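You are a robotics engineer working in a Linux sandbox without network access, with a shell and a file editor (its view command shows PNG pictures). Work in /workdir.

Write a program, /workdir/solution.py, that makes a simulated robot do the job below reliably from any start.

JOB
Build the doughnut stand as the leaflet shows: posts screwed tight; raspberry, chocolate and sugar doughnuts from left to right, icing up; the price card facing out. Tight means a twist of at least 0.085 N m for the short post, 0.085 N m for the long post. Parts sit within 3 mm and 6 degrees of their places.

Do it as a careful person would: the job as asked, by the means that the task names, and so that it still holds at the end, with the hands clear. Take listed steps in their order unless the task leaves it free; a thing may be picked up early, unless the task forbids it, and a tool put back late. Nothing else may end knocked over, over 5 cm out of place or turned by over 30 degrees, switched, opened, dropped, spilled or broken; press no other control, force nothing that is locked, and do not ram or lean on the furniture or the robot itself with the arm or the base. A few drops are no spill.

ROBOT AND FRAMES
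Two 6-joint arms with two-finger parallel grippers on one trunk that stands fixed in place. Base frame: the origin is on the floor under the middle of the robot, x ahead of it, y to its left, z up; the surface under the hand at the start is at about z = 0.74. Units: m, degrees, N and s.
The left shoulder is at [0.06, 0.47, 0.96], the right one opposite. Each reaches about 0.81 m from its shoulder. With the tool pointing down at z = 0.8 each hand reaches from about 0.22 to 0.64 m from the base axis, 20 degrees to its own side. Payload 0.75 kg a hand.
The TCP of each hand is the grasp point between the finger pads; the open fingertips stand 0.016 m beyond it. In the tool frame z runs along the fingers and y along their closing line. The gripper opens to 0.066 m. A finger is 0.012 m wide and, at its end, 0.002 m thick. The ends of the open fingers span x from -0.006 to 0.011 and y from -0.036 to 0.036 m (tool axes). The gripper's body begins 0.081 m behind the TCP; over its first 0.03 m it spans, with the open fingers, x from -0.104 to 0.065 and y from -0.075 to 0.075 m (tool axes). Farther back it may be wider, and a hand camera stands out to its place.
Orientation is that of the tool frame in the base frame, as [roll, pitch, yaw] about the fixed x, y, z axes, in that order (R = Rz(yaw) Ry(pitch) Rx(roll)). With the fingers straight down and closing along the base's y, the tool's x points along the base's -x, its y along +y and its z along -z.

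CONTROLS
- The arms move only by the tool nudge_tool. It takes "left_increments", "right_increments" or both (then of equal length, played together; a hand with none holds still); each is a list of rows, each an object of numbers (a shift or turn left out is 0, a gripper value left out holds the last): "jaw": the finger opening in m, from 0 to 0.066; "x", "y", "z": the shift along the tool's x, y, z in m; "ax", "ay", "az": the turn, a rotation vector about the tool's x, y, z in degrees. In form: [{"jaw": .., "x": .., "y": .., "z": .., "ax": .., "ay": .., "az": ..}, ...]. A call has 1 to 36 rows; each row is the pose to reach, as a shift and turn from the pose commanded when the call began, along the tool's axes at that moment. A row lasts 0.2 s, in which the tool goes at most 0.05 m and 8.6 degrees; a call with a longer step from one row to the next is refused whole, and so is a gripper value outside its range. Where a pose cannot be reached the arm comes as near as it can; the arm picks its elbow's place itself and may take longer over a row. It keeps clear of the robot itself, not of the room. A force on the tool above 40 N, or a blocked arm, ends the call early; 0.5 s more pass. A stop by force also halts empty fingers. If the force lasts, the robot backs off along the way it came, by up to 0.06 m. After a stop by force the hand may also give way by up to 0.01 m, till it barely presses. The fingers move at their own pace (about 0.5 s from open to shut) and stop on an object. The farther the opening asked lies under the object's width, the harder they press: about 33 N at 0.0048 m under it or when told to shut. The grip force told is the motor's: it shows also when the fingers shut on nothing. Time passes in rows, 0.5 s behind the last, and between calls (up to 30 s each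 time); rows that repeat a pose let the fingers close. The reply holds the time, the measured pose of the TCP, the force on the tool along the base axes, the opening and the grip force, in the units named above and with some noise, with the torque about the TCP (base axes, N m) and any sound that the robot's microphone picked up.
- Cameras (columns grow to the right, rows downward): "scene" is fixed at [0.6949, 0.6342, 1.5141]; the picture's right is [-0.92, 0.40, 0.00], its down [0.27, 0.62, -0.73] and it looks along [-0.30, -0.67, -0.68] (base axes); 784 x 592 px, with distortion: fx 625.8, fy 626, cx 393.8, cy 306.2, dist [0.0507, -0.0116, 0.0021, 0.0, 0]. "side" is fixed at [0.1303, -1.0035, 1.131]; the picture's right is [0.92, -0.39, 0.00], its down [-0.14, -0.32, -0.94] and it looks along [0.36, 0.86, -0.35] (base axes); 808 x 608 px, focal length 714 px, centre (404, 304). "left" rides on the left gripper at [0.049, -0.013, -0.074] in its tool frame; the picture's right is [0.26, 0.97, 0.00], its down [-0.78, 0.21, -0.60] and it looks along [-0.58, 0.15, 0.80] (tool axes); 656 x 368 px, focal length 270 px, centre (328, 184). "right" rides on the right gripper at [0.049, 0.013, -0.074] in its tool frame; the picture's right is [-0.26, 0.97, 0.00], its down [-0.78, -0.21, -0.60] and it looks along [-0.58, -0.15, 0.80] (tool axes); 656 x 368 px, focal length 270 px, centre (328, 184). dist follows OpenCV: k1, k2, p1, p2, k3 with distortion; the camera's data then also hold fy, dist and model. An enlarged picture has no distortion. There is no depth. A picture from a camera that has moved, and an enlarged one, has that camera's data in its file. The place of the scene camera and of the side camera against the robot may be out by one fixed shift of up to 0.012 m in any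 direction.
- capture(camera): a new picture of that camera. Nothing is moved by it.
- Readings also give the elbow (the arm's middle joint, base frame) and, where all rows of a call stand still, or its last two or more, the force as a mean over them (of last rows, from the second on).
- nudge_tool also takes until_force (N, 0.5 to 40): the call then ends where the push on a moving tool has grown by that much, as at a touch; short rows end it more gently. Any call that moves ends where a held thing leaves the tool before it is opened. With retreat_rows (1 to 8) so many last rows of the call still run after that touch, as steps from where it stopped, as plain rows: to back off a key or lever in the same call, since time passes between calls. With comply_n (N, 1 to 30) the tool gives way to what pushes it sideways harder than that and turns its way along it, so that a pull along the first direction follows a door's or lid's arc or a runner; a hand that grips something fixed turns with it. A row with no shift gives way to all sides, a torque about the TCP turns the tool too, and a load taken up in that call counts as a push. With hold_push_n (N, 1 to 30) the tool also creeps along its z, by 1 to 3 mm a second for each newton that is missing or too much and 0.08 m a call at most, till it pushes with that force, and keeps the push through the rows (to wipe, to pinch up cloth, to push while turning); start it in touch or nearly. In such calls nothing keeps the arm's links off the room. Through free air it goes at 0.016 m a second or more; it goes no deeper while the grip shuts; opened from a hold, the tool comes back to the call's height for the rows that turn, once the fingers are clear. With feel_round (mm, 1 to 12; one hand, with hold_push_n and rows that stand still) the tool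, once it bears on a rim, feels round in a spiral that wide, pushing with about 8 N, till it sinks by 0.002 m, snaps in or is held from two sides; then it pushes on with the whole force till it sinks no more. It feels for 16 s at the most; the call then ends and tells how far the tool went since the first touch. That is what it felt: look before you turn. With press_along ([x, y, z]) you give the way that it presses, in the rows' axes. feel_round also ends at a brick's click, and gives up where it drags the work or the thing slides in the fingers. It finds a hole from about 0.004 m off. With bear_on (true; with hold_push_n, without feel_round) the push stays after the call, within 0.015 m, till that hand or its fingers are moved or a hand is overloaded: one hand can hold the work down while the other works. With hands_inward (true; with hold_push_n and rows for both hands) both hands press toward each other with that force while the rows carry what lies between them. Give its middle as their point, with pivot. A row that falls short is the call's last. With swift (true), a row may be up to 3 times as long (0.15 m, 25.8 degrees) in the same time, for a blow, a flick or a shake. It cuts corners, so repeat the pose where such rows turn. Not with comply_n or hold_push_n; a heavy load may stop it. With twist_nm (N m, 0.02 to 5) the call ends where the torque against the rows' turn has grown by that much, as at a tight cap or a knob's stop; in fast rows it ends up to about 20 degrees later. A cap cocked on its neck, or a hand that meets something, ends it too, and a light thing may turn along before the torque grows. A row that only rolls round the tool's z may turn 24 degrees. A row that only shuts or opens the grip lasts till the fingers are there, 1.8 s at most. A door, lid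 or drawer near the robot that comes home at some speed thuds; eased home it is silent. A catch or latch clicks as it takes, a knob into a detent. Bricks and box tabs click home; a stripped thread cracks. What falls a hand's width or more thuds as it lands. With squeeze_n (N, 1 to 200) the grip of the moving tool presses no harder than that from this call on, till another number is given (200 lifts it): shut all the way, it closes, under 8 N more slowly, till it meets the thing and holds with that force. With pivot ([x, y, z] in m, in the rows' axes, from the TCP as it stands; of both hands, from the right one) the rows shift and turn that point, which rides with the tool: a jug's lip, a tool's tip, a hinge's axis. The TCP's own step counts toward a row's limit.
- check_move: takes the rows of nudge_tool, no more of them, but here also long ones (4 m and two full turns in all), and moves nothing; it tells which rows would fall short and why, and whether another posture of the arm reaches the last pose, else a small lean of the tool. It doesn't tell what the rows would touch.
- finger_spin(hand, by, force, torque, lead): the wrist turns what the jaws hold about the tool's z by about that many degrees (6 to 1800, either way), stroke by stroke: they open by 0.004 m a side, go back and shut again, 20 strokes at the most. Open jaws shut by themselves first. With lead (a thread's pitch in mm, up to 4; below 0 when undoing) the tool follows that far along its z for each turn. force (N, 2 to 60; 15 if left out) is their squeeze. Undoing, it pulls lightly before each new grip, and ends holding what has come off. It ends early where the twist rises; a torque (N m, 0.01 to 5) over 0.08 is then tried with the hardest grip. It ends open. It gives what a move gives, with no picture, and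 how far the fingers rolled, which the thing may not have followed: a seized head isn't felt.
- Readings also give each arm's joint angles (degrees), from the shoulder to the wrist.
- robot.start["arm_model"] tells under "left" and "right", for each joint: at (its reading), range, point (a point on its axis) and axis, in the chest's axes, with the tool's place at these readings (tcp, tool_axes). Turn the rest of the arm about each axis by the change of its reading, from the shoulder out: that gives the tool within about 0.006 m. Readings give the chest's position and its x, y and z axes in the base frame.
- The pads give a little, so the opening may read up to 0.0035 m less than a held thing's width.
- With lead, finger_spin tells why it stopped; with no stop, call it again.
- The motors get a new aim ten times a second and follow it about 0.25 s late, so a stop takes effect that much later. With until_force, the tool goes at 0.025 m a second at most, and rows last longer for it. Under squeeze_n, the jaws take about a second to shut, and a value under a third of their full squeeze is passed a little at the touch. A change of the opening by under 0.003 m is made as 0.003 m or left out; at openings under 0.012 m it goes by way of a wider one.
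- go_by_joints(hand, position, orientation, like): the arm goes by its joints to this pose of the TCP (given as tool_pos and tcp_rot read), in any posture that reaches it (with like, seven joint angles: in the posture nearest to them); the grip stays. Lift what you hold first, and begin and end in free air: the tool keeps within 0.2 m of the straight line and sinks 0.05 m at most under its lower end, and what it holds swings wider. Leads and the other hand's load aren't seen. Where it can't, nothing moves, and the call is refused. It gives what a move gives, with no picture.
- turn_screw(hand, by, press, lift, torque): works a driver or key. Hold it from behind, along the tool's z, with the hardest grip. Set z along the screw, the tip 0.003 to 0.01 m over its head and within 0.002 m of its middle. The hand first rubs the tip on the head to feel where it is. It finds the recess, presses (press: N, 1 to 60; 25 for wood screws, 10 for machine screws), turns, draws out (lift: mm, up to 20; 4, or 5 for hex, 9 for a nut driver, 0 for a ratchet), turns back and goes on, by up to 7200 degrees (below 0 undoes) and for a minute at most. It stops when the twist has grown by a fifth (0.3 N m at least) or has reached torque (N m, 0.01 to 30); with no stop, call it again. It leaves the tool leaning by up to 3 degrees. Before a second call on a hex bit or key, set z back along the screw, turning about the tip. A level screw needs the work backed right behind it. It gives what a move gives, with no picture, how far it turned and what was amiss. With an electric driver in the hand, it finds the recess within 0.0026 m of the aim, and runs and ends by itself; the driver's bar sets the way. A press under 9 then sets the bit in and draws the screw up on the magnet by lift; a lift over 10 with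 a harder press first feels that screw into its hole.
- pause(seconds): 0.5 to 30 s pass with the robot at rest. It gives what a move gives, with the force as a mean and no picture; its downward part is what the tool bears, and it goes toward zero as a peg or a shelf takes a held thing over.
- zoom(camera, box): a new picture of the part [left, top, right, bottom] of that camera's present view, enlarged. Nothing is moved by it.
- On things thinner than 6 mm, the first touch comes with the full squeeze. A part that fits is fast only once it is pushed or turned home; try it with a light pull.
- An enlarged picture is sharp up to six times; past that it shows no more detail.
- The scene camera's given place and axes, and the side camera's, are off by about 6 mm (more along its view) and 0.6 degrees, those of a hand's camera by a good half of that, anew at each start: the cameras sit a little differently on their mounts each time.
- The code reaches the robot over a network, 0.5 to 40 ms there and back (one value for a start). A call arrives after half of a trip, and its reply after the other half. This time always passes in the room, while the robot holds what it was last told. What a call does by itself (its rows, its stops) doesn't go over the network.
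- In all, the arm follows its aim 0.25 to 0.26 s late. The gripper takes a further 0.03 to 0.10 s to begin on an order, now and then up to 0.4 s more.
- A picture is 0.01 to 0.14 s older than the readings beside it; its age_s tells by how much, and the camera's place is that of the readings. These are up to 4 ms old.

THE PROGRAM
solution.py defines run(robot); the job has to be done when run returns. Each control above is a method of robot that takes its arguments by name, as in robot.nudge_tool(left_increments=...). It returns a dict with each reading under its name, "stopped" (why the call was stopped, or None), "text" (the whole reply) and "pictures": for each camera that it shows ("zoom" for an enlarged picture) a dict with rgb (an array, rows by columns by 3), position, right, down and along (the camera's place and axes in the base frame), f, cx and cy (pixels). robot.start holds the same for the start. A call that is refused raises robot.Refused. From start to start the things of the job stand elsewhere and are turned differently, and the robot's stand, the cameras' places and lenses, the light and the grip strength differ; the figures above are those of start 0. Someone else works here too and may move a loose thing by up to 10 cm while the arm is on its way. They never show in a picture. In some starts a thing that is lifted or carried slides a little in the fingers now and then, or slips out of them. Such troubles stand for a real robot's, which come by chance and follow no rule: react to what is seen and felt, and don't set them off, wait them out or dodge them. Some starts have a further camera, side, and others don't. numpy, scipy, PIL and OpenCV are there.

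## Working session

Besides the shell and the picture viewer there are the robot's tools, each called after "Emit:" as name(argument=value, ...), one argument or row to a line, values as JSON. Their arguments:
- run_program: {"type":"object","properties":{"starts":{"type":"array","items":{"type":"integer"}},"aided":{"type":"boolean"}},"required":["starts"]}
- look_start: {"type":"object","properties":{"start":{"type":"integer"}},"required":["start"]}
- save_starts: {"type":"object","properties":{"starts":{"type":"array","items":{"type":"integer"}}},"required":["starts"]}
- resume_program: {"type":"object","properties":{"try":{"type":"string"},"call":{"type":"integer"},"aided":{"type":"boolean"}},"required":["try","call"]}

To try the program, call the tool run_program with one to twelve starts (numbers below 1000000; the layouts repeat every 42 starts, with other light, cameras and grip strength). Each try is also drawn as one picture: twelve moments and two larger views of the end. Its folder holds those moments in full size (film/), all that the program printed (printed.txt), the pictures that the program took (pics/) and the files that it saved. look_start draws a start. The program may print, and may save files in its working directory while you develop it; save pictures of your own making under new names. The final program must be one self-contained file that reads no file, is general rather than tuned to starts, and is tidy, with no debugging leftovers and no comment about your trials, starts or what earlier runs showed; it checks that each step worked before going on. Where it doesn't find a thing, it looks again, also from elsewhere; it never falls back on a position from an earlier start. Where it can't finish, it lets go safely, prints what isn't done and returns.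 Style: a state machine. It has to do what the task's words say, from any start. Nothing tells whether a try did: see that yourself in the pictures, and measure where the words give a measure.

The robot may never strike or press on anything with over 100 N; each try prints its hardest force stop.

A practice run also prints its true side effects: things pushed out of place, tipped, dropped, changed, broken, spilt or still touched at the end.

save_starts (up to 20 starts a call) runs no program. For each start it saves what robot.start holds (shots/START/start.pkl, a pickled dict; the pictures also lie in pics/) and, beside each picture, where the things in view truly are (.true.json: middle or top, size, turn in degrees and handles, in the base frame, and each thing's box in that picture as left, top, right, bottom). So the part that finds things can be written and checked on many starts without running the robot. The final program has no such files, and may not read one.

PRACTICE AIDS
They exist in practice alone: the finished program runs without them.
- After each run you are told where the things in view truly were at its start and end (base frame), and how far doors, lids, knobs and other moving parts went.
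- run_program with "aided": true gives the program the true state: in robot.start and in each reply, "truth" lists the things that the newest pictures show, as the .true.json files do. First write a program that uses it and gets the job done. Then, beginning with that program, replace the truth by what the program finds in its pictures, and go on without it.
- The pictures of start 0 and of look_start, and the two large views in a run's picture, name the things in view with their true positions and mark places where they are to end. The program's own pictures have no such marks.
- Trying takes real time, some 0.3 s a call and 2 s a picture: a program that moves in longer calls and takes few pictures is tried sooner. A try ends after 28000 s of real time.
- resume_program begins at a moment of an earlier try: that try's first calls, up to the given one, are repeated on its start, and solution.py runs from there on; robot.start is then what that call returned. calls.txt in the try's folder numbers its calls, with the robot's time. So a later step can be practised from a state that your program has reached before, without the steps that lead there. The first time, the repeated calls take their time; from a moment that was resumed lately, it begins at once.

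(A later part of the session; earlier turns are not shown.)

```bash
cd /workdir && ls src dev && wc -l src/* && cat dev/x_ring.py && cat dev/build.py dev/hook.py
```

```text
dev:
a.py
an1.py
an2.py
an3.py
an4.py
an5.py
an6.py
an7.py
bench_of.py
benches.pkl
benches2.pkl
build.py
common.py
e.py
e1.py
e2.py
e3.py
ed.py
hook.py
kin.py
l1.py
mont.py
none.py
ov.py
r535.py
ref0.pkl
reg1.pkl
resume.py
rolls.sh
show.py
t1.py
t10.py
t11.py
t12.py
t13.py
t14.py
t15.py
t16.py
t17.py
t18.py
t2.py
t20.py
t21.py
t22.py
t23.py
t24.py
t25.py
t26.py
t27.py
t28.py
t29.py
t3.py
t30.py
t31.py
t32.py
t33.py
t34.py
t35.py
t36.py
t37.py
t38.py
t39.py
t4.py
t40.py
t41.py
t42.py
t43.py
t44.py
t45.py
t5.py
t6.py
t7.py
t8.py
t9.py
tile.py
truth.pkl
vis0.py
x0.py
x1.py
x2.py
x3.py
x4.py
x5.py
x6.py
x7.py
x_base.py
x_probe.py
x_ring.py
xrel.py
xtq.py

src:
10_head.py
20_geom.py
30_arm.py
35_room.py
40_view.py
45_atlas.py
50_stand.py
55_calib.py
58_things.py
60_bench.py
65_plan.py
70_skills.py
80_machine.py
    38 src/10_head.py
    79 src/20_geom.py
   269 src/30_arm.py
    88 src/35_room.py
   188 src/40_view.py
   161 src/45_atlas.py
   126 src/50_stand.py
    98 src/55_calib.py
   132 src/58_things.py
   134 src/60_bench.py
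   286 src/65_plan.py
   438 src/70_skills.py
   149 src/80_machine.py
  2186 total
def _tagged_look(arm, tag):
    old, TAG[0] = TAG[0], tag
    v = arm.look(); TAG[0] = old
    return v
def _thread_ring(self, stud):
    say("thread_ring", stud); TAG[0] = "thread_ring"
    local, over = self.ring_seat(stud)
    seat = self.hover_over(local, over + 0.015)
    tool = pose(seat[:3, 3] - self.arm.tool[:3, :3] @ self.held[:3, 3], self.arm.tool[:3, :3])
    entry = shifted(tool, (MARBLE + local[2] + over + 0.004 - seat[2, 3]) * UP)
    self.arm.line(entry, 0.02)
    self.arm.settle(entry, self.held[:3, 3], level=0.001, height=0.002, tries=3)
    self.arm.line(shifted(tool, 0.009 * UP), 0.035)
    self.arm.line(shifted(tool, 0.003 * UP), 0.012)
    ok = self.arm.settle(shifted(tool, 0.003 * UP), self.held[:3, 3], level=0.0006, height=0.002, tries=4)
    self.check_hold()
    _tagged_look(self.arm, "ringA")
    note(what="ring", stud=stud, level=len(self.bench.built[stud]) - 2, seat=seat, held=self.held, ok=ok, stand=self.stand.pose, kind_=self.thing.kind)
    self.bench.built[stud].append(self.thing.kind)
    self.arm.grip(self.thing.release_jaw, self.thing.squeeze, rows=4)
    self.hold(None, None)
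    self.arm.line(self.arm.tool @ pose((0.0, 0.0, -0.035)))
    _tagged_look(self.arm, "ringC")
    arm, top, obstacles = self.arm, self.stand.place(local + 0.01 * UP), self.bench.obstacles()
    def option(az, tilt):
        R = tool_rotation(az, -tilt); T = pose(top + (over + 0.105) * UP - R @ arm.mount()[:3, 3], R)
        return awkwardness(arm, [T], 0.066, obstacles) + 3 * unseen_marble(arm, T, self.stand), T
    T = cheapest(option(az, t) for az in range(0, 360, 15) for t in (20, 30))[1]
    if T is not None:
        self.go(T); _tagged_look(arm, "ringD")
    TAG[0] = ""
Fitter.thread_ring = _thread_ring
import sys;sys.path.insert(0,'/workdir/dev')
from common import source
s=source()
if len(sys.argv)>1:
    s+=open('/workdir/dev/hook.py').read()+''.join(open(f'/workdir/dev/{a}.py').read() for a in sys.argv[1:])
else: s=s.rstrip()+'\n'
compile(s,'solution.py','exec');open('/workdir/solution.py','w').write(s);print(len(s.splitlines()),'lines')


# ================= dev hook
import pickle, time, traceback, sys
np.set_printoptions(precision=1, suppress=True, linewidth=250)
LOG, TAG, TRACE, NOW = [], [""], [], dict(t=0.0, n=0, truth=None)


class Logged:
    def __init__(self, robot):
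        self._r, self.start, self.Refused = robot, robot.start, robot.Refused

    def __getattr__(self, name):
        def call(**kw):
            reply = getattr(self._r, name)(**kw)
            NOW["n"] += 1
            NOW["t"] = reply.get("t", NOW["t"])
            slim = {k: v for k, v in reply.items() if k not in ("pictures", "truth", "text")}
            if reply.get("truth"): NOW["truth"] = reply["truth"]
            if reply.get("sound"): say("SOUND", reply["sound"])
            if reply.get("stopped") and "torque grew" not in reply["stopped"]: say("STOP", reply["stopped"][:110])
            LOG.append(dict(kind="call", n=NOW["n"], name=name, kw=kw, reply=slim, truth=reply.get("truth")))
            return reply
        return call


def nviews(): return sum(e["kind"] == "view" for e in LOG)
def say(*a): TRACE.append(f"{NOW['t']:.0f}s c{NOW['n']} v{nviews() - 1} " + " ".join(str(x) for x in a))
def mm(T): return to_twist(T) * [1e3, 1e3, 1e3, 1, 1, 1]
def note(**kw): LOG.append(dict(kind="note", view=nviews() - 1, **kw))
_view_init = View.__init__


def _logged_view(self, picture, arm=None):
    tint = arm.table_tint if arm else None
    _view_init(self, picture, arm)
    self.index = nviews()
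    LOG.append(dict(kind="view", index=self.index, meta={k: v for k, v in picture.items() if k != "rgb"}, tag=TAG[0], tint=tint,
                    png=cv2.imencode(".png", self.rgb[..., ::-1])[1].tobytes(),
                    hand=arm and arm.hand, q=arm and arm.q.copy(), opening=arm and arm.opening, errors=arm and arm.errors.copy()))


View.__init__ = _logged_view


def wrap_call(owner, name, before=None, after=None, tag=False):
    if owner is not None and not hasattr(owner, name): return
    f = globals()[name] if owner is None else getattr(owner, name)
    def g(*a, **k):
        old = TAG[0]
        if tag: TAG[0] = name
        try:
            if before: before(*a, **k)
            r = f(*a, **k)
            if after: after(r, *a, **k)
            return r
        finally: TAG[0] = old
    if owner is None: globals()[name] = g
    else: setattr(owner, name, g)


def _fit(r, t, views, guess, spread, reaches, **k):
    say("   fit", t.kind, "held" if k.get("frame") else "", mm(inverse(guess) @ r[0]), "s%.2f" % r[1])
    note(what="fit", thing=t.kind, views=[v.index for v in views], guess=guess, found=r[0], support=r[1], held=bool(k.get("frame")), tag=TAG[0], spread=spread, reaches=reaches)
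def _veins(r, view, guess, *a, **k):
    if TAG[0] != "calibrate": say("   veins", r[1], mm(inverse(guess) @ r[0])[[0, 1, 2, 5]]); note(what="veins", guess=guess, found=r[0], n=r[1])
def _bench(r, b, atlas):
    say("bench", {k: len(b.loose(k)) for k in KINDS}, b.racked, "base", b.stand.pose[:2, 3] * 1e3, round(heading(b.stand.pose[:3, 0])))
    note(what="bench", views=[v.index for v in atlas.views], **state_of(b))
def state_of(b):
    d = {k: v for k, v in vars(b).items() if k not in ("stand", "things")}
    return pickle.loads(pickle.dumps(dict(d, pose=b.stand.pose, veins=b.stand.veins, things=[(t.kind, t.pose) for t in b.things])))
wrap_call(Thing, "fit", after=_fit)
def _held(r, t, view, held):
    say("   held", t.kind, (r[0][:3, 3] - held[:3, 3]) * 1e3, mm(r[0] @ inverse(held))[3:], "s%.2f" % r[1])
    note(what="fit", thing=t.kind, views=[view.index], guess=held, found=r[0], support=r[1], held=True, tag=TAG[0])
wrap_call(Thing, "fit_held", after=_held)
wrap_call(None, "fit_veins", after=_veins)
wrap_call(Bench, "read", after=_bench)
wrap_call(Stand, "calibrate_on", after=lambda r, s, *a, **k: say("calibrated %.2f" % r, len(s.sightings)))
wrap_call(Fitter, "pick", tag=True, before=lambda f, a, t, r: say("pick", a.hand, t.kind, t.place * 1e3, "tilt %.0f az %.0f" % (lean(r[:, 2]), heading(-r[:, 0]))),
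          after=lambda r, f, a, t, rot: say("   picked", r, a.opening, a.reply[a.hand + "_grip_force"]))
wrap_call(Fitter, "press", after=lambda r, f, e, s, d, p, *a, **k: say("   press %.1f of %.1f" % (r * 1e3, d * 1e3), (apply(f.arm.tool, p) - apply(e, p))[:2] * 1e3))
wrap_call(Fitter, "play", after=lambda r, *a: say("   play %.1f" % (r * 1e3)))
wrap_call(Arm, "roll", after=lambda r, a, d, pace=20, **k: d > 0 and d != 75 and say("   roll %.0f" % d, r, k, a.tool[:3, 3] * 1e3, a.reply[a.hand + "_grip_force"]))
wrap_call(Fitter, "drag", tag=True, before=lambda f, a, g, s: say("drag", a.hand, s * 1e3, "tilt %.0f" % lean(g[:3, 2])), after=lambda r, f, *a: say("   base", f.stand.pose[:2, 3] * 1e3, round(heading(f.stand.pose[:3, 0]))))
wrap_call(Fitter, "set_down", tag=True, before=lambda f, s: say("set_down", s[:3, 3] * 1e3))
for _n in ("fit_disc", "stand_post", "tighten", "thread_ring", "insert_card", "survey", "calibrate", "find_base", "ferry", "right_post", "turn_over", "inspect"):
    wrap_call(Fitter, _n, tag=True, before=lambda f, *a, _n=_n, **k: say(_n, *[x for x in a if isinstance(x, int)]))
wrap_call(Job, "inspect", tag=True)
_print = print
def print(*a):
    _print(f"{NOW['t']:.0f}s", *a); say("PRINT", *a)
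    if sys.exc_info()[2]: say("   at", " < ".join(f.name for f in traceback.extract_tb(sys.exc_info()[2])[::-1] if f.name not in ("g", "call")))


def dev_main(body):
    def run(robot):
        try:
            body(Logged(robot))
        except Exception:
            print(traceback.format_exc(limit=-3))
        _print("calls", NOW["n"], "t", NOW["t"], "views", nviews(), "cpu", round(time.process_time()), "MB", __import__("resource").getrusage(0).ru_maxrss // 1024)
        pickle.dump(LOG, open("log.pkl", "wb")); open("trace.txt", "w").write("\n".join(TRACE) + "\n")
    return run


def snapshot(job):
    f = job.fitter
    d = state_of(job.bench); d["veins"] = None
    d["extra"] = [{k: v for k, v in vars(t).items() if k not in ("rate", "shape")} for t in job.bench.things]
    return dict(bench=d, arms=[{k: pickle.loads(pickle.dumps(getattr(a, k))) for k in ("errors", "lag_trim", "jaw", "table_tint", "command", "load")} for a in f.arms],
                arm=f.arms.index(f.arm), thing=f.thing and (f.thing.kind, f.thing.pose), held=f.held, call=NOW["n"] + NOW.get("base", 0))


def restore(robot, snap):
    robot.start = dict(robot.start, pictures={h: robot.capture(camera=h)["pictures"][h] for h in ("left", "right")})
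    job = Job(robot); f, b = job.fitter, job.bench
    d = dict(snap["bench"])
    b.stand.pose, b.stand.veins = d.pop("pose"), d.pop("veins").astype(np.float32)
    b.things = [Thing(k, p) for k, p in d.pop("things")]
    for t, e in zip(b.things, d.pop("extra", [])): vars(t).update(e)
    vars(b).update(d)
    for a, s in zip(f.arms, snap["arms"]): vars(a).update(s); b.stand.tips[a] = None
    f.arm, f.thing, f.held = f.arms[snap["arm"]], snap["thing"] and Thing(*snap["thing"]), snap["held"]
    NOW["base"] = snap["call"]; job.surveys = 1
    note(what="bench", views=[], **state_of(b))
    return job


wrap_call(Job, "next_step", after=lambda r, j: (note(what="snap", state=r.name, **snapshot(j)), say("== call", NOW["n"] + NOW.get("base", 0), r.name)))


def full(robot):
    if "SNAP" in globals():
        job = restore(robot, SNAP); survey = job.states[State.SURVEY]
        def once():
            job.states[State.SURVEY] = survey
            return job.next_step()
        job.states[State.SURVEY] = once
    else:
        job = Job(robot)
    try: job.work()
    finally: note(what="end", **state_of(job.bench))


run = dev_main(full)
wrap_call(Arm, "haul", after=lambda r, a, s: say("   hauled", a.tool[:3, 3] * 1e3, a.reply[a.hand + "_force"], a.opening))
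wrap_call(Fitter, "put_aside", tag=True, before=lambda f: say("put_aside"))
```

```bash
cd /workdir && cat src/70_skills* src/80_machine*
```

```text
# ---------------------------------------------------------------- looking, taking and putting
HOVER, CARD_HOVER = 0.035, 0.033
PECKS = 0.001 * np.array([0.0, 1.4, -1.4, 0.0, 2.8, -2.8, 0.7, -0.7, 4.2, -4.2])
CARD_TRIES = 0.001 * np.array([(0.0, 1.5), (0.0, 2.5), (0.8, 2.0), (-0.8, 2.0), (1.6, 1.5), (-1.6, 1.5), (0.4, 3.0), (-0.4, 3.0)])
THREAD_START = DISC_HEIGHT + 0.004      # a post's foot over the marble when its thread begins to bite
THREAD_TURNS, THREAD_PITCH = 4.0, 0.001
TIGHT, POST_SQUEEZE = 0.085, 30         # N m, N
PROOF_TWISTS = 10 * (TIGHT,) + 3 * (0.07,) + 3 * (0.055,)   # a weak grip slips before the wrist feels the whole twist


class Fitter:
    """The two arms at the bench, and the moves that the job is made of."""

    def __init__(self, robot):
        self.arms = [Arm(robot, "left"), Arm(robot, "right")]
        self.bench = Bench(self.arms)
        self.stand = self.bench.stand
        self.arm = self.arms[0]     # the arm at work; the other one is parked
        self.thing = None           # the part in its hand
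        self.held = None            # that part's pose in the tool frame

    # ---- getting about
    def nearest_arm(self, place):
        return min(self.arms, key=lambda arm: flat_distance(arm.shoulder, place))

    def park(self, arm):
        place = np.r_[arm.shoulder[:2] + (0.20, -0.10 * arm.side), 1.05]
        goal = arm.joints_for(pose(place, tool_rotation(-20 * arm.side)))
        if np.abs(goal - arm.q).max() > 6:
            travel(arm, goal, self.bench.obstacles() + [BLANKET], 0.22)

    def use(self, arm):
        for other in self.arms:
            if other is not arm:
                self.park(other)
        self.arm = arm

    def go(self, tool):
        travel(self.arm, self.arm.joints_for(tool), self.bench.obstacles())

    def back_off(self, way, most):
        """Draws the hand back the given way, as far as the arm can."""
        for distance in np.arange(most, 0.005, -0.01):
            path = self.arm.line_path(self.arm.tool, shifted(self.arm.tool, distance * way), 0.03)
            if path is not None:
                return self.arm.follow(path, learn=False)

    def look_at(self, target, distance, cover=(), **how):
        """A list with the view of the target from this far off, or an empty one if the arm cannot get there."""
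        obstacles = self.bench.obstacles() + list(cover)
        goal = viewpoint(self.arm, np.asarray(target), distance, obstacles, **how)
        if goal is None:
            return []
        travel(self.arm, goal, obstacles)
        return [self.arm.look()]

    # ---- finding things
    def survey(self, shift):
        """Looks the whole table over with both hands, calibrating them the first time."""
        views = []
        for arm in self.arms:
            self.use(arm)
            if arm.jaw < 0.06:
                self.park(arm)
                arm.grip(WIDE_OPEN)
            for x, y in SURVEY_SPOTS:
                views += self.look_at((x + shift[0], -arm.side * y + shift[1], TABLE), 0.38, [BLANKET])
            if arm not in self.stand.tips:
                views += self.calibrate(views)
        atlas = Atlas(views)
        if self.bench.holder is not None:
            self.find_base(self.stand.pose, atlas)
        self.bench.read(atlas)

    def calibrate(self, views):
        first = self.stand.pose is None
        guess, score = spot_slab(Atlas(views)) if first else (self.stand.pose, 1.0)
        if score < 0.3:
            raise Setback("the base is not in sight")
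        obstacles, views = self.bench.obstacles(), []
        for q in calibration_poses(self.arm, guess, obstacles, 8):
            travel(self.arm, q, obstacles)
            views.append(self.arm.look())
        self.stand.calibrate_on(views, guess, moved=first)
        return views

    def find_base(self, guess, atlas=None):
        """Measures the base's pose anew, from several sides if need be."""
        if atlas is not None:
            spotted, score = spot_slab(atlas)
            guess = spotted if score > 0.3 else guess
        for distance, turn in ((0.28, 0), (0.34, 70), (0.34, -70), (0.40, 0)):
            for view in self.look_at(guess[:3, 3], distance, [BLANKET], turn=turn):
                found = self.stand.locate(view, guess)
                if found is not None:
                    self.stand.pose = levelled(found, MARBLE)
                    return
        raise Setback("the base is not in sight")

    def see_base(self, view):
        """The base's pose from this view or, if that shows too little of it, from a look at it and back here."""
        seen, q = self.stand.track(view), self.arm.q
        if seen is not None:
            return seen
        known = self.stand.pose
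        self.find_base(known)
        if np.max(flat_distance(apply(known, STUDS), self.stand.place(STUDS))) > 0.004:
            raise Setback("the base is not where it was")
        travel(self.arm, q, self.bench.obstacles())
        return self.stand.pose

    def measure(self, thing, views, rough):
        """Fits a part to the views; gives how far from its last known place it lies."""
        if thing.is_round and self.bench.is_flat_at(thing.place):
            thing.pose = pose(np.r_[thing.place[:2], self.bench.floor_at(thing.place)])
            spread, keep = (0.01, 0.01, 0.0001, 0.01, 0.01, 0.01), None
        elif thing.is_round:
            spread, keep = (0.01, 0.01, 0.0005, 1.0, 1.0, 0.01), None
        elif thing.kind == "card":
            spread, keep = (0.01, 0.01, 0.001, 3.0, 0.5, 6.0), lambda points: points[:, 2] > 0.014
        else:
            spread, keep = (0.006, 0.006, 0.0015, 2.0, 2.0, 0.01), lambda points: points[:, 2] > 0.03
        found, support = thing.fit(views, thing.pose, spread, (0.012, 0.005, 0.002, 0.0015)[0 if rough else 1:], keep=keep)
        if support < 0.45:
            raise Setback(f"a {thing.kind} is not where it was")
        moved, thing.pose = flat_distance(found[:3, 3], thing.place), found
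        return moved

    def measure_held(self, view):
        """Looks how the part lies in the fingers; gives by how much (degrees) it has swung there."""
        if self.thing.kind == "card":
            return 0.0
        found, support = self.thing.fit_held(view, self.held)
        if support < 0.5:
            return 0.0
        swing = lean(found[:3, 2] @ self.held[:3, :3])
        self.hold(self.thing, found)
        return swing

    # ---- taking and letting go
    def hold(self, thing, held):
        self.thing, self.held = thing, held
        self.arm.load = None if thing is None else apply(held, thing.hull_points())

    def is_gripping(self, thing):
        return thing.grip_range[0] < self.arm.opening < thing.grip_range[1]

    def pick(self, arm, thing, rotation):
        """Takes a part and lifts it; False if it lay elsewhere than thought, so that the grip needs a new plan."""
        self.use(arm)
        arm.jaw, views, known = thing.open_jaw, [], thing.pose
        if not thing.is_round:
            facing = heading(thing.pose[:3, 1]) if thing.kind == "card" else arm.bearing(thing.place)
            for aside in (0, 50) if thing.kind == "card" else (50,):
                views += self.look_at(apply(thing.pose, 0.7 * thing.height * UP), 0.17, least_tilt=10,
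                                      turn=wrap(arm.bearing(thing.place) - facing + aside))
        self.go(thing.grip_pose(rotation) @ pose((0.0, 0.0, -APPROACH)))
        views.append(arm.look())
        if self.measure(thing, views, rough=True) > 0.008:
            return False
        if thing.kind == "card":
            rotation = rot_z(heading(thing.pose[:3, 0]) - heading(known[:3, 0])) @ rotation
        arm.line(thing.grip_pose(rotation) @ pose((0.0, 0.0, -0.028)))
        self.measure(thing, views[:-1] + [arm.look()], rough=False)
        grip = thing.grip_pose(rotation)
        arm.line(grip @ pose((0.0, 0.0, -0.008)), 0.03)
        arm.line(grip, 0.01)
        arm.settle(grip, level=0.001, tries=3)
        arm.grip(0.0, thing.squeeze, rows=9 if thing.kind in FLAVOURS else 5)
        if not self.is_gripping(thing):
            raise Setback(f"the fingers missed the {thing.kind}")
        self.hold(thing, thing.in_grip(arm.tool))
        self.bench.take(thing)
        arm.line(shifted(arm.tool, (0.025 if thing.is_round else 0.038) * UP), 0.03)
        self.check_hold()
        self.measure_held(arm.look())
        return True

    def check_hold(self):
        if not self.is_gripping(self.thing):
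            raise Setback(f"the {self.thing.kind} slipped out of the fingers")

    def let_go(self):
        """Opens the fingers and draws the hand back."""
        self.arm.grip(self.thing.release_jaw, self.thing.squeeze, rows=4)
        self.hold(None, None)
        self.arm.line(self.arm.tool @ pose((0.0, 0.0, -0.035)))

    def lower(self, entry, depth, point=None, give=0.0033):
        """Lowers the hand from above the entry pose till it is depth under it or held up; gives how far under it got."""
        arm, point = self.arm, self.held[:3, 3] if point is None else point
        arm.line(shifted(entry, 0.008 * UP), 0.03)
        arm.line(shifted(entry, 0.002 * UP), 0.01)
        arm.settle(shifted(entry, 0.002 * UP), point, level=0.0005)
        return self.press(entry, 0.0005, depth, point, 0.0015, give)

    def press(self, entry, start, depth, point, step, give=0.0033):
        for aim in np.r_[np.arange(start, depth, step), depth]:
            self.arm.line(shifted(entry, -aim * UP), 0.012, learn=False)
            sunk = apply(entry, point)[2] - apply(self.arm.tool, point)[2]
            if aim - sunk > give:
                break
        self.check_hold()
        return sunk

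    def play(self, tool, point):
        """How far a point of the held part follows when the hand is moved to and fro along its closing line."""
        places = []
        for side in (1, -1, 0):
            self.arm.line(tool @ pose((0.0, 0.003 * side, 0.0)), 0.012, learn=False)
            places.append(apply(self.arm.tool, point))
        return abs((places[0] - places[1]) @ tool[:3, 1])

    # ---- moving things on the table
    def set_down(self, spot):
        cost, tool = plan_put(self.arm, self.bench, self.thing, self.held, spot, HOVER, on_stand=False, caution=0.3)
        if tool is None:
            raise Setback(f"there is no room to set the {self.thing.kind} down")
        self.go(shifted(tool, HOVER * UP))
        self.check_hold()
        self.arm.line(shifted(tool, 0.008 * UP), 0.03)
        self.press(tool, -0.003, 0.0, self.held[:3, 3], 0.003)
        self.thing.pose = levelled(self.arm.tool @ self.held, spot[2, 3])
        self.thing.moves += 1
        self.bench.things.insert(0, self.thing)
        self.let_go()

    def put_aside(self):
        """Sets the held part down on a free spot, so that it can be taken with a better grip."""
        strains = spot_strains(self.bench, self.thing, self.nearest_arm(self.stand.pose[:3, 3]))
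        spot = plan_spot(self.arm, self.bench, self.thing, self.held, strains, tries=30)[1]
        if spot is None:
            raise Setback(f"there is no spot for the {self.thing.kind}")
        self.set_down(spot)

    def ferry(self, thing, arm, rotation, spot):
        """Moves a part to a spot, having seen that the spot is bare."""
        self.use(arm)
        around = apply(spot, lathe([(radius, 0.005) for radius in (0.01, 0.02, 0.03)], 12))
        for view in self.look_at(spot[:3, 3], 0.25):
            if flat_distance(spot[:3, 3], thing.place) > 0.08 and view.sample(view.ground, view.project(around[None])).mean() < 0.6:
                raise Setback("a spot that seemed free is taken")
        if self.pick(arm, thing, rotation):
            self.set_down(spot)

    def drag(self, arm, grip, shift):
        """Pulls the base along the table by one of its studs."""
        self.use(arm)
        arm.jaw, before = 0.03, self.stand.pose
        self.go(shifted(grip, 0.05 * UP))
        grip = self.see_base(arm.look()) @ inverse(before) @ grip
        arm.line(shifted(grip, 0.008 * UP), 0.03)
        arm.line(grip, 0.01)
        arm.settle(grip, tries=3)
        arm.grip(0.0, rows=5)
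        arm.haul(shift)
        arm.grip(0.0, rows=2)
        made = arm.tool[:3, 3] - grip[:3, 3]
        arm.grip(0.03)
        arm.line(shifted(arm.tool, 0.04 * UP))
        stud = min(STUDS, key=lambda stud: flat_distance(apply(before, stud), grip[:3, 3]))
        centres, turns = dragged(planar(before[:3, 3]), planar(before[:3, 0]), planar(stud), planar(made) / DRAG_STEP / 20)
        self.stand.pose = pose((centres[-1].real, centres[-1].imag, MARBLE), rot_z(np.angle(turns[-1], deg=True)))
        self.find_base(self.stand.pose)
        if np.max(flat_distance(apply(before, STUDS), self.stand.place(STUDS))) < 0.005:
            raise Setback("the base does not follow the pull")

    # ---- fitting the parts
    def plan_seat(self, local, hover):
        return plan_put(self.arm, self.bench, self.thing, self.held, self.stand.pose @ pose(local), hover, caution=0.3)

    def hover_over(self, local, hover):
        """Brings the held part over its place on the stand and looks; gives the part's pose there, as now seen."""
        for _ in range(3):
            tool = self.plan_seat(local, hover)[1]
            if tool is None:
                raise Setback(f"there is no room to fit the {self.thing.kind}")
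            seat = inverse(self.stand.pose) @ tool @ self.held
            self.go(shifted(tool, (hover + local[2] - seat[2, 3]) * UP))
            self.check_hold()
            view = self.arm.look()
            if self.measure_held(view) < 2.5:
                break
        return self.see_base(view) @ seat

    def seek_stud(self, entry, depth, caught, give):
        """Lowers the held part on to a stud, wiping to and fro if it is held up; gives how far it sank."""
        point = self.held[:3, 3]
        sunk = self.lower(entry, depth, give=give)
        if sunk < caught:
            self.play(shifted(entry, -(sunk + 0.002) * UP), point)
            sunk = self.press(entry, sunk + 0.002, max(depth, sunk + 0.002), point, 0.0015, give)
        return sunk

    def fit_disc(self, stud):
        for peck in PECKS:
            seat = self.hover_over(STUDS[stud], STUD_HEIGHT + 0.02)
            entry = shifted(seat, STUD_HEIGHT * UP) @ inverse(self.held) @ pose((peck, 0.0, 0.0))
            if (self.seek_stud(entry, 0.0065, 0.004, 0.0033) > 0.004
                    and self.press(entry, 0.009, STUD_HEIGHT, self.held[:3, 3], 0.003) > 0.013):
                self.bench.built[stud].append("disc")
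                self.let_go()
                return
            self.arm.line(shifted(entry, 0.01 * UP), 0.02, learn=False)
        raise Setback("the disc does not go on to its stud")

    def stand_post(self, stud):
        """Sets a post on its stud, where the thread begins."""
        for peck in PECKS:
            seat = self.hover_over(STUDS[stud] + THREAD_START * UP, 0.024)
            entry = shifted(seat, (STUD_HEIGHT - THREAD_START) * UP) @ inverse(self.held)
            entry = shifted(entry, peck * np.cross(entry[:3, 1], UP))
            sunk = self.seek_stud(entry, 0.008, 0.003, 0.0026)
            if sunk > 0.0005 and self.play(shifted(entry, (0.0012 - sunk) * UP), self.held[:3, 3]) < 0.002:
                self.arm.line(shifted(entry, -(sunk + 0.001) * UP), 0.012, learn=False)
                self.bench.built[stud].append(self.thing.kind)
                self.let_go()
                return
            self.arm.line(shifted(entry, 0.01 * UP), 0.02, learn=False)
        raise Setback("the post does not go on to its stud")

    def take_post(self, place):
        """Opens the fingers, turns the wrist all the way back, and grips the post afresh."""
        arm = self.arm
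        arm.grip(0.03, rows=4)
        arm.settle(pose(place, tool_rotation(heading(-arm.tool[:3, 0]))), level=0.002, height=0.003, tries=2)
        arm.roll(-150 - arm.side * arm.q[5])
        grip = pose(place, tool_rotation(heading(-arm.tool[:3, 0])))
        arm.settle(grip, level=0.001, height=0.0015, tries=3)
        arm.grip(0.0, POST_SQUEEZE, rows=5)
        if not 0.011 < arm.opening < 0.016:
            raise Setback("the fingers missed the post on its stud")
        return grip

    def reach_for_post(self, stud):
        """Brings the open fingers round the top of a post that stands on its stud; gives the tool's place."""
        post = Thing(POSTS[stud], self.stand.pose @ pose(STUDS[stud] + THREAD_START * UP))
        self.use(self.nearest_arm(post.place))
        arm, obstacles = self.arm, self.bench.obstacles()
        arm.jaw = post.open_jaw
        grips = [post.grip_pose(tool_rotation(arm.bearing(post.place) + turn)) for turn in range(-140, 141, 20)]
        above = cheapest((awkwardness(arm, [tool], arm.jaw, obstacles) + 6 * unseen_marble(arm, tool, self.stand), tool)
                         for tool in (shifted(grip, 0.03 * UP) for grip in grips))[1]
        if above is None:
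            raise Setback("no hand can stand upright over the post")
        self.go(above)
        view = arm.look()
        post.pose = self.see_base(view) @ pose(STUDS[stud] + THREAD_START * UP)
        place = post.grip_pose(above[:3, :3])[:3, 3] - 0.005 * UP
        self.measure(post, [view], rough=True)
        arm.line(pose(place, above[:3, :3]), 0.03)
        return place

    def tighten(self, stud):
        """Runs a post down its thread, twists it till the fingers slip, and measures the twist that it withstands."""
        place, bench = self.reach_for_post(stud), self.bench
        arm = self.arm
        while bench.turns[stud] < THREAD_TURNS:
            grip = self.take_post(place - bench.turns[stud] * THREAD_PITCH * UP)
            arm.line(shifted(grip, -0.001 * UP), 0.012, learn=False)
            for _ in range(4):
                arm.roll(75)
                bench.turns[stud] += 75 / 360
                if bench.turns[stud] > THREAD_TURNS or flat_distance(arm.tool[:3, 3], place) > 0.004:
                    break
        place = place - THREAD_TURNS * THREAD_PITCH * UP
        for twist in PROOF_TWISTS:
            self.take_post(place)
            if not arm.roll(50, pace=5, twist_nm=twist):
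                bench.twists[stud] = twist
                break
        for _ in range(3):
            self.take_post(place)
            arm.roll(35, pace=2.5)
        arm.grip(0.036, rows=4)
        arm.line(pose(place + 0.04 * UP, arm.tool[:3, :3]))
        if not bench.twists[stud]:
            raise Setback("the post does not come tight")

    def ring_seat(self, stud):
        """Where on the stand the next doughnut is to lie, and how far over that it clears the post."""
        height = self.bench.stack_top(stud) - MARBLE
        return STUDS[stud] + height * UP, DISC_HEIGHT + POST_LENGTHS[POSTS[stud]] - height

    def thread_ring(self, stud):
        local, over = self.ring_seat(stud)
        seat = self.hover_over(local, over + 0.015)
        tool = pose(seat[:3, 3] - self.arm.tool[:3, :3] @ self.held[:3, 3], self.arm.tool[:3, :3])
        entry = shifted(tool, (MARBLE + local[2] + over + 0.004 - seat[2, 3]) * UP)
        self.arm.line(entry, 0.02)
        self.arm.settle(entry, self.held[:3, 3], level=0.001, height=0.002, tries=3)
        self.arm.line(shifted(tool, 0.009 * UP), 0.035)
        self.arm.line(shifted(tool, 0.003 * UP), 0.012)
        self.arm.settle(shifted(tool, 0.003 * UP), self.held[:3, 3], level=0.0006, height=0.002, tries=4)
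        self.check_hold()
        self.bench.built[stud].append(self.thing.kind)
        self.let_go()
        self.arm.look()

    def square_card(self):
        """Presses the card's lower edge on to the marble, which sets it square in the fingers, and sees how it then lies."""
        arm, places = self.arm, [SLOT + (x, 0.003, 0.0) for x in STUDS[::2, 0]]
        place = cheapest((self.plan_seat(place, 0.02)[0], place) for place in places)[1]
        if place is None:
            raise Setback("there is no room to set the card square")
        seat = self.hover_over(place, 0.02)
        self.press(seat @ inverse(self.held), -0.008, 0.008, PAD, 0.003, give=0.0045)
        self.thing.pose = levelled(arm.tool @ self.held, seat[2, 3])
        held = self.thing.in_grip(arm.tool)
        arm.line(shifted(arm.tool, 0.018 * UP), 0.02, learn=False)
        self.hold(self.thing, held @ pose((card_slide(arm.look(), held), 0.0, 0.0)))

    def insert_card(self):
        """Puts one corner into the slot first, slides it to the slot's end, and then lets the card down level."""
        arm = self.arm
        for aside, beyond in CARD_TRIES:
            self.square_card()
            mouth = shifted(self.hover_over(SLOT, CARD_HOVER), BRASS[2] * UP)
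            end = np.sign((arm.shoulder - mouth[:3, 3]) @ mouth[:3, 0])
            corner, middle = np.array([end * CARD[0] / 2, 0.0, 0.0]), self.held[:3, 3]

            def tool(outward, depth, slant):
                card = mouth @ pose(corner + (end * outward, aside, -depth), rot_y(end * slant)) @ pose(-corner)
                return card @ inverse(self.held)

            if self.lower(tool(-0.0025, 0.0, 7.0), 0.005, apply(self.held, corner)) > 0.0025:
                for slant in (7.0, 4.0, 2.0, 0.0):
                    arm.line(tool(beyond, 0.004, slant), 0.01, learn=False)
                sunk = self.press(tool(0.0, 0.0, 0.0), 0.005, 0.007, middle, 0.002)
                if sunk > 0.004 and self.play(tool(0.0, sunk - 0.001, 0.0), middle) < 0.004:
                    if self.press(tool(0.0, 0.0, 0.0), 0.008, BRASS[2] + 0.001, middle, 0.002) > BRASS[2] - 0.0025:
                        self.bench.card_in_slot = True
                        self.let_go()
                        return
            arm.line(shifted(arm.tool, 0.02 * UP), 0.02, learn=False)
        raise Setback("the card does not go into its slot")


# ---------------------------------------------------------------- the state machine
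class State(Enum):
    SURVEY = auto()
    PLACE_BASE = auto()
    DISCS = auto()
    POSTS = auto()
    DOUGHNUTS = auto()
    CARD = auto()
    INSPECT = auto()
    RECOVER = auto()
    DONE = auto()


MOST_STEPS, MOST_SETBACKS = 150, 8
SURVEY_SHIFTS = ((0.0, 0.0), (0.04, 0.05), (-0.04, -0.05), (0.04, -0.05), (-0.04, 0.05))


class Job:
    """Each state does one step of the leaflet and gives the state that follows."""

    def __init__(self, robot):
        self.robot, self.fitter = robot, Fitter(robot)
        self.bench, self.stand = self.fitter.bench, self.fitter.stand
        self.surveys = 0
        self.states = {State.SURVEY: self.survey, State.PLACE_BASE: self.place_base, State.DISCS: self.discs,
                       State.POSTS: self.posts, State.DOUGHNUTS: self.doughnuts, State.CARD: self.card,
                       State.INSPECT: self.inspect, State.RECOVER: self.recover}

    def work(self):
        state, setbacks = State.SURVEY, 0
        for _ in range(MOST_STEPS):
            try:
                state = self.states[state]()
            except (Setback, self.robot.Refused) as setback:
                print(f"Setback in {state.name}: {setback}")
                state, setbacks = State.RECOVER, setbacks + 1
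            if state is State.DONE or setbacks > MOST_SETBACKS:
                break
        self.finish()

    def next_step(self):
        built = self.bench.built
        if not any(built) and out_of_reach(planar(self.stand.pose[:3, 3]), planar(self.stand.pose[:3, 0]), self.bench.leaflet) > 0:
            return State.PLACE_BASE
        if not all(built):
            return State.DISCS
        if not all(self.bench.twists):
            return State.POSTS
        if any(self.bench.rings_wanted(stud) for stud in range(3)):
            return State.DOUGHNUTS
        return State.INSPECT if self.bench.card_in_slot else State.CARD

    def fetch(self, kind, local, hover):
        """Works towards having a part in the hand that can fit it; tells whether that is now so."""
        fitter, bench = self.fitter, self.bench
        if fitter.thing is not None:
            return True
        things, target = bench.loose(kind), self.stand.pose @ pose(local)
        if not things:
            raise Setback(f"no {kind} is in sight")
        cost, choice = cheapest((cost, (arm, thing, rotation)) for arm in fitter.arms for thing in things
                                for cost, rotation in [plan_fitting(arm, bench, thing, target, hover)])
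        receiver = fitter.nearest_arm(target[:3, 3])
        if things[0].is_round and cost > best_fitting(receiver, bench, things[0], target, hover) + 4.0:
            ferry = cheapest((cost, (thing, *plan)) for thing in things if choice is None or thing.moves < 1
                             for cost, plan in [plan_ferry(fitter.arms, bench, thing, receiver)] if plan)[1]
            if ferry is not None and (choice is None or choice[1].moves < 1):
                fitter.ferry(*ferry)
                return False
        if choice is not None:
            return fitter.pick(*choice)
        ferry = plan_clearing(fitter.arms, bench, things)
        if ferry is None:
            raise Setback(f"no {kind} can be brought to the stand")
        fitter.ferry(*ferry)
        return False

    def survey(self):
        self.surveys += 1
        self.fitter.survey(SURVEY_SHIFTS[(self.surveys - 1) % len(SURVEY_SHIFTS)])
        return self.next_step()

    def place_base(self):
        arm, grip, shift, in_the_way, lane = plan_drag(self.fitter.arms, self.bench)
        if not in_the_way:
            self.fitter.drag(arm, grip, shift)
            return self.next_step()
        thing = in_the_way[0]
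        plan = plan_ferry(self.fitter.arms, self.bench, thing, self.fitter.nearest_arm(lane[-1]), lane)[1]
        if plan is None:
            raise Setback(f"a {thing.kind} cannot be taken out of the base's way")
        self.fitter.ferry(thing, *plan)
        return self.next_step()

    def discs(self):
        stud = self.bench.built.index([])
        if self.fetch("disc", STUDS[stud], STUD_HEIGHT + 0.02):
            self.fitter.fit_disc(stud)
        return self.next_step()

    def posts(self):
        stud = next(stud for stud in (1, 0, 2) if not self.bench.twists[stud])
        if len(self.bench.built[stud]) > 1:
            self.fitter.tighten(stud)
        elif self.fetch(POSTS[stud], STUDS[stud] + THREAD_START * UP, 0.024):
            self.fitter.stand_post(stud)
        return self.next_step()

    def doughnuts(self):
        stud = next(stud for stud in range(3) if self.bench.rings_wanted(stud))
        local, over = self.fitter.ring_seat(stud)
        if self.fetch(FLAVOURS[stud], local, over + 0.015):
            self.fitter.thread_ring(stud)
        return self.next_step()

    def card(self):
        if self.fetch("card", SLOT, CARD_HOVER):
            self.fitter.insert_card()
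        return self.next_step()

    def inspect(self):
        fitter = self.fitter
        fitter.use(fitter.arms[0])
        for turn in (0, 60, -60):
            fitter.look_at(self.stand.place((0.0, 0.0, 0.04)), 0.28, turn=turn, least_tilt=20)
        return State.DONE

    def recover(self):
        fitter, arm = self.fitter, self.fitter.arm
        arm.take_reading(self.robot.pause(seconds=1.0))
        if fitter.thing is not None and fitter.is_gripping(fitter.thing):
            fitter.back_off(UP, 0.12)
            fitter.find_base(self.stand.pose)
            fitter.thing.setbacks += 1
            if fitter.thing.setbacks % 2 == 0 and fitter.thing.kind != "card":
                fitter.put_aside()
            return self.next_step()
        fitter.hold(None, None)
        arm.grip(max(arm.jaw, arm.opening + 0.012 if arm.opening < 0.05 else WIDE_OPEN))
        fitter.back_off(-arm.tool[:3, 2], 0.04)
        return State.SURVEY

    def finish(self):
        for arm in self.fitter.arms:
            self.fitter.park(arm)


def run(robot):
    Job(robot).work()
```

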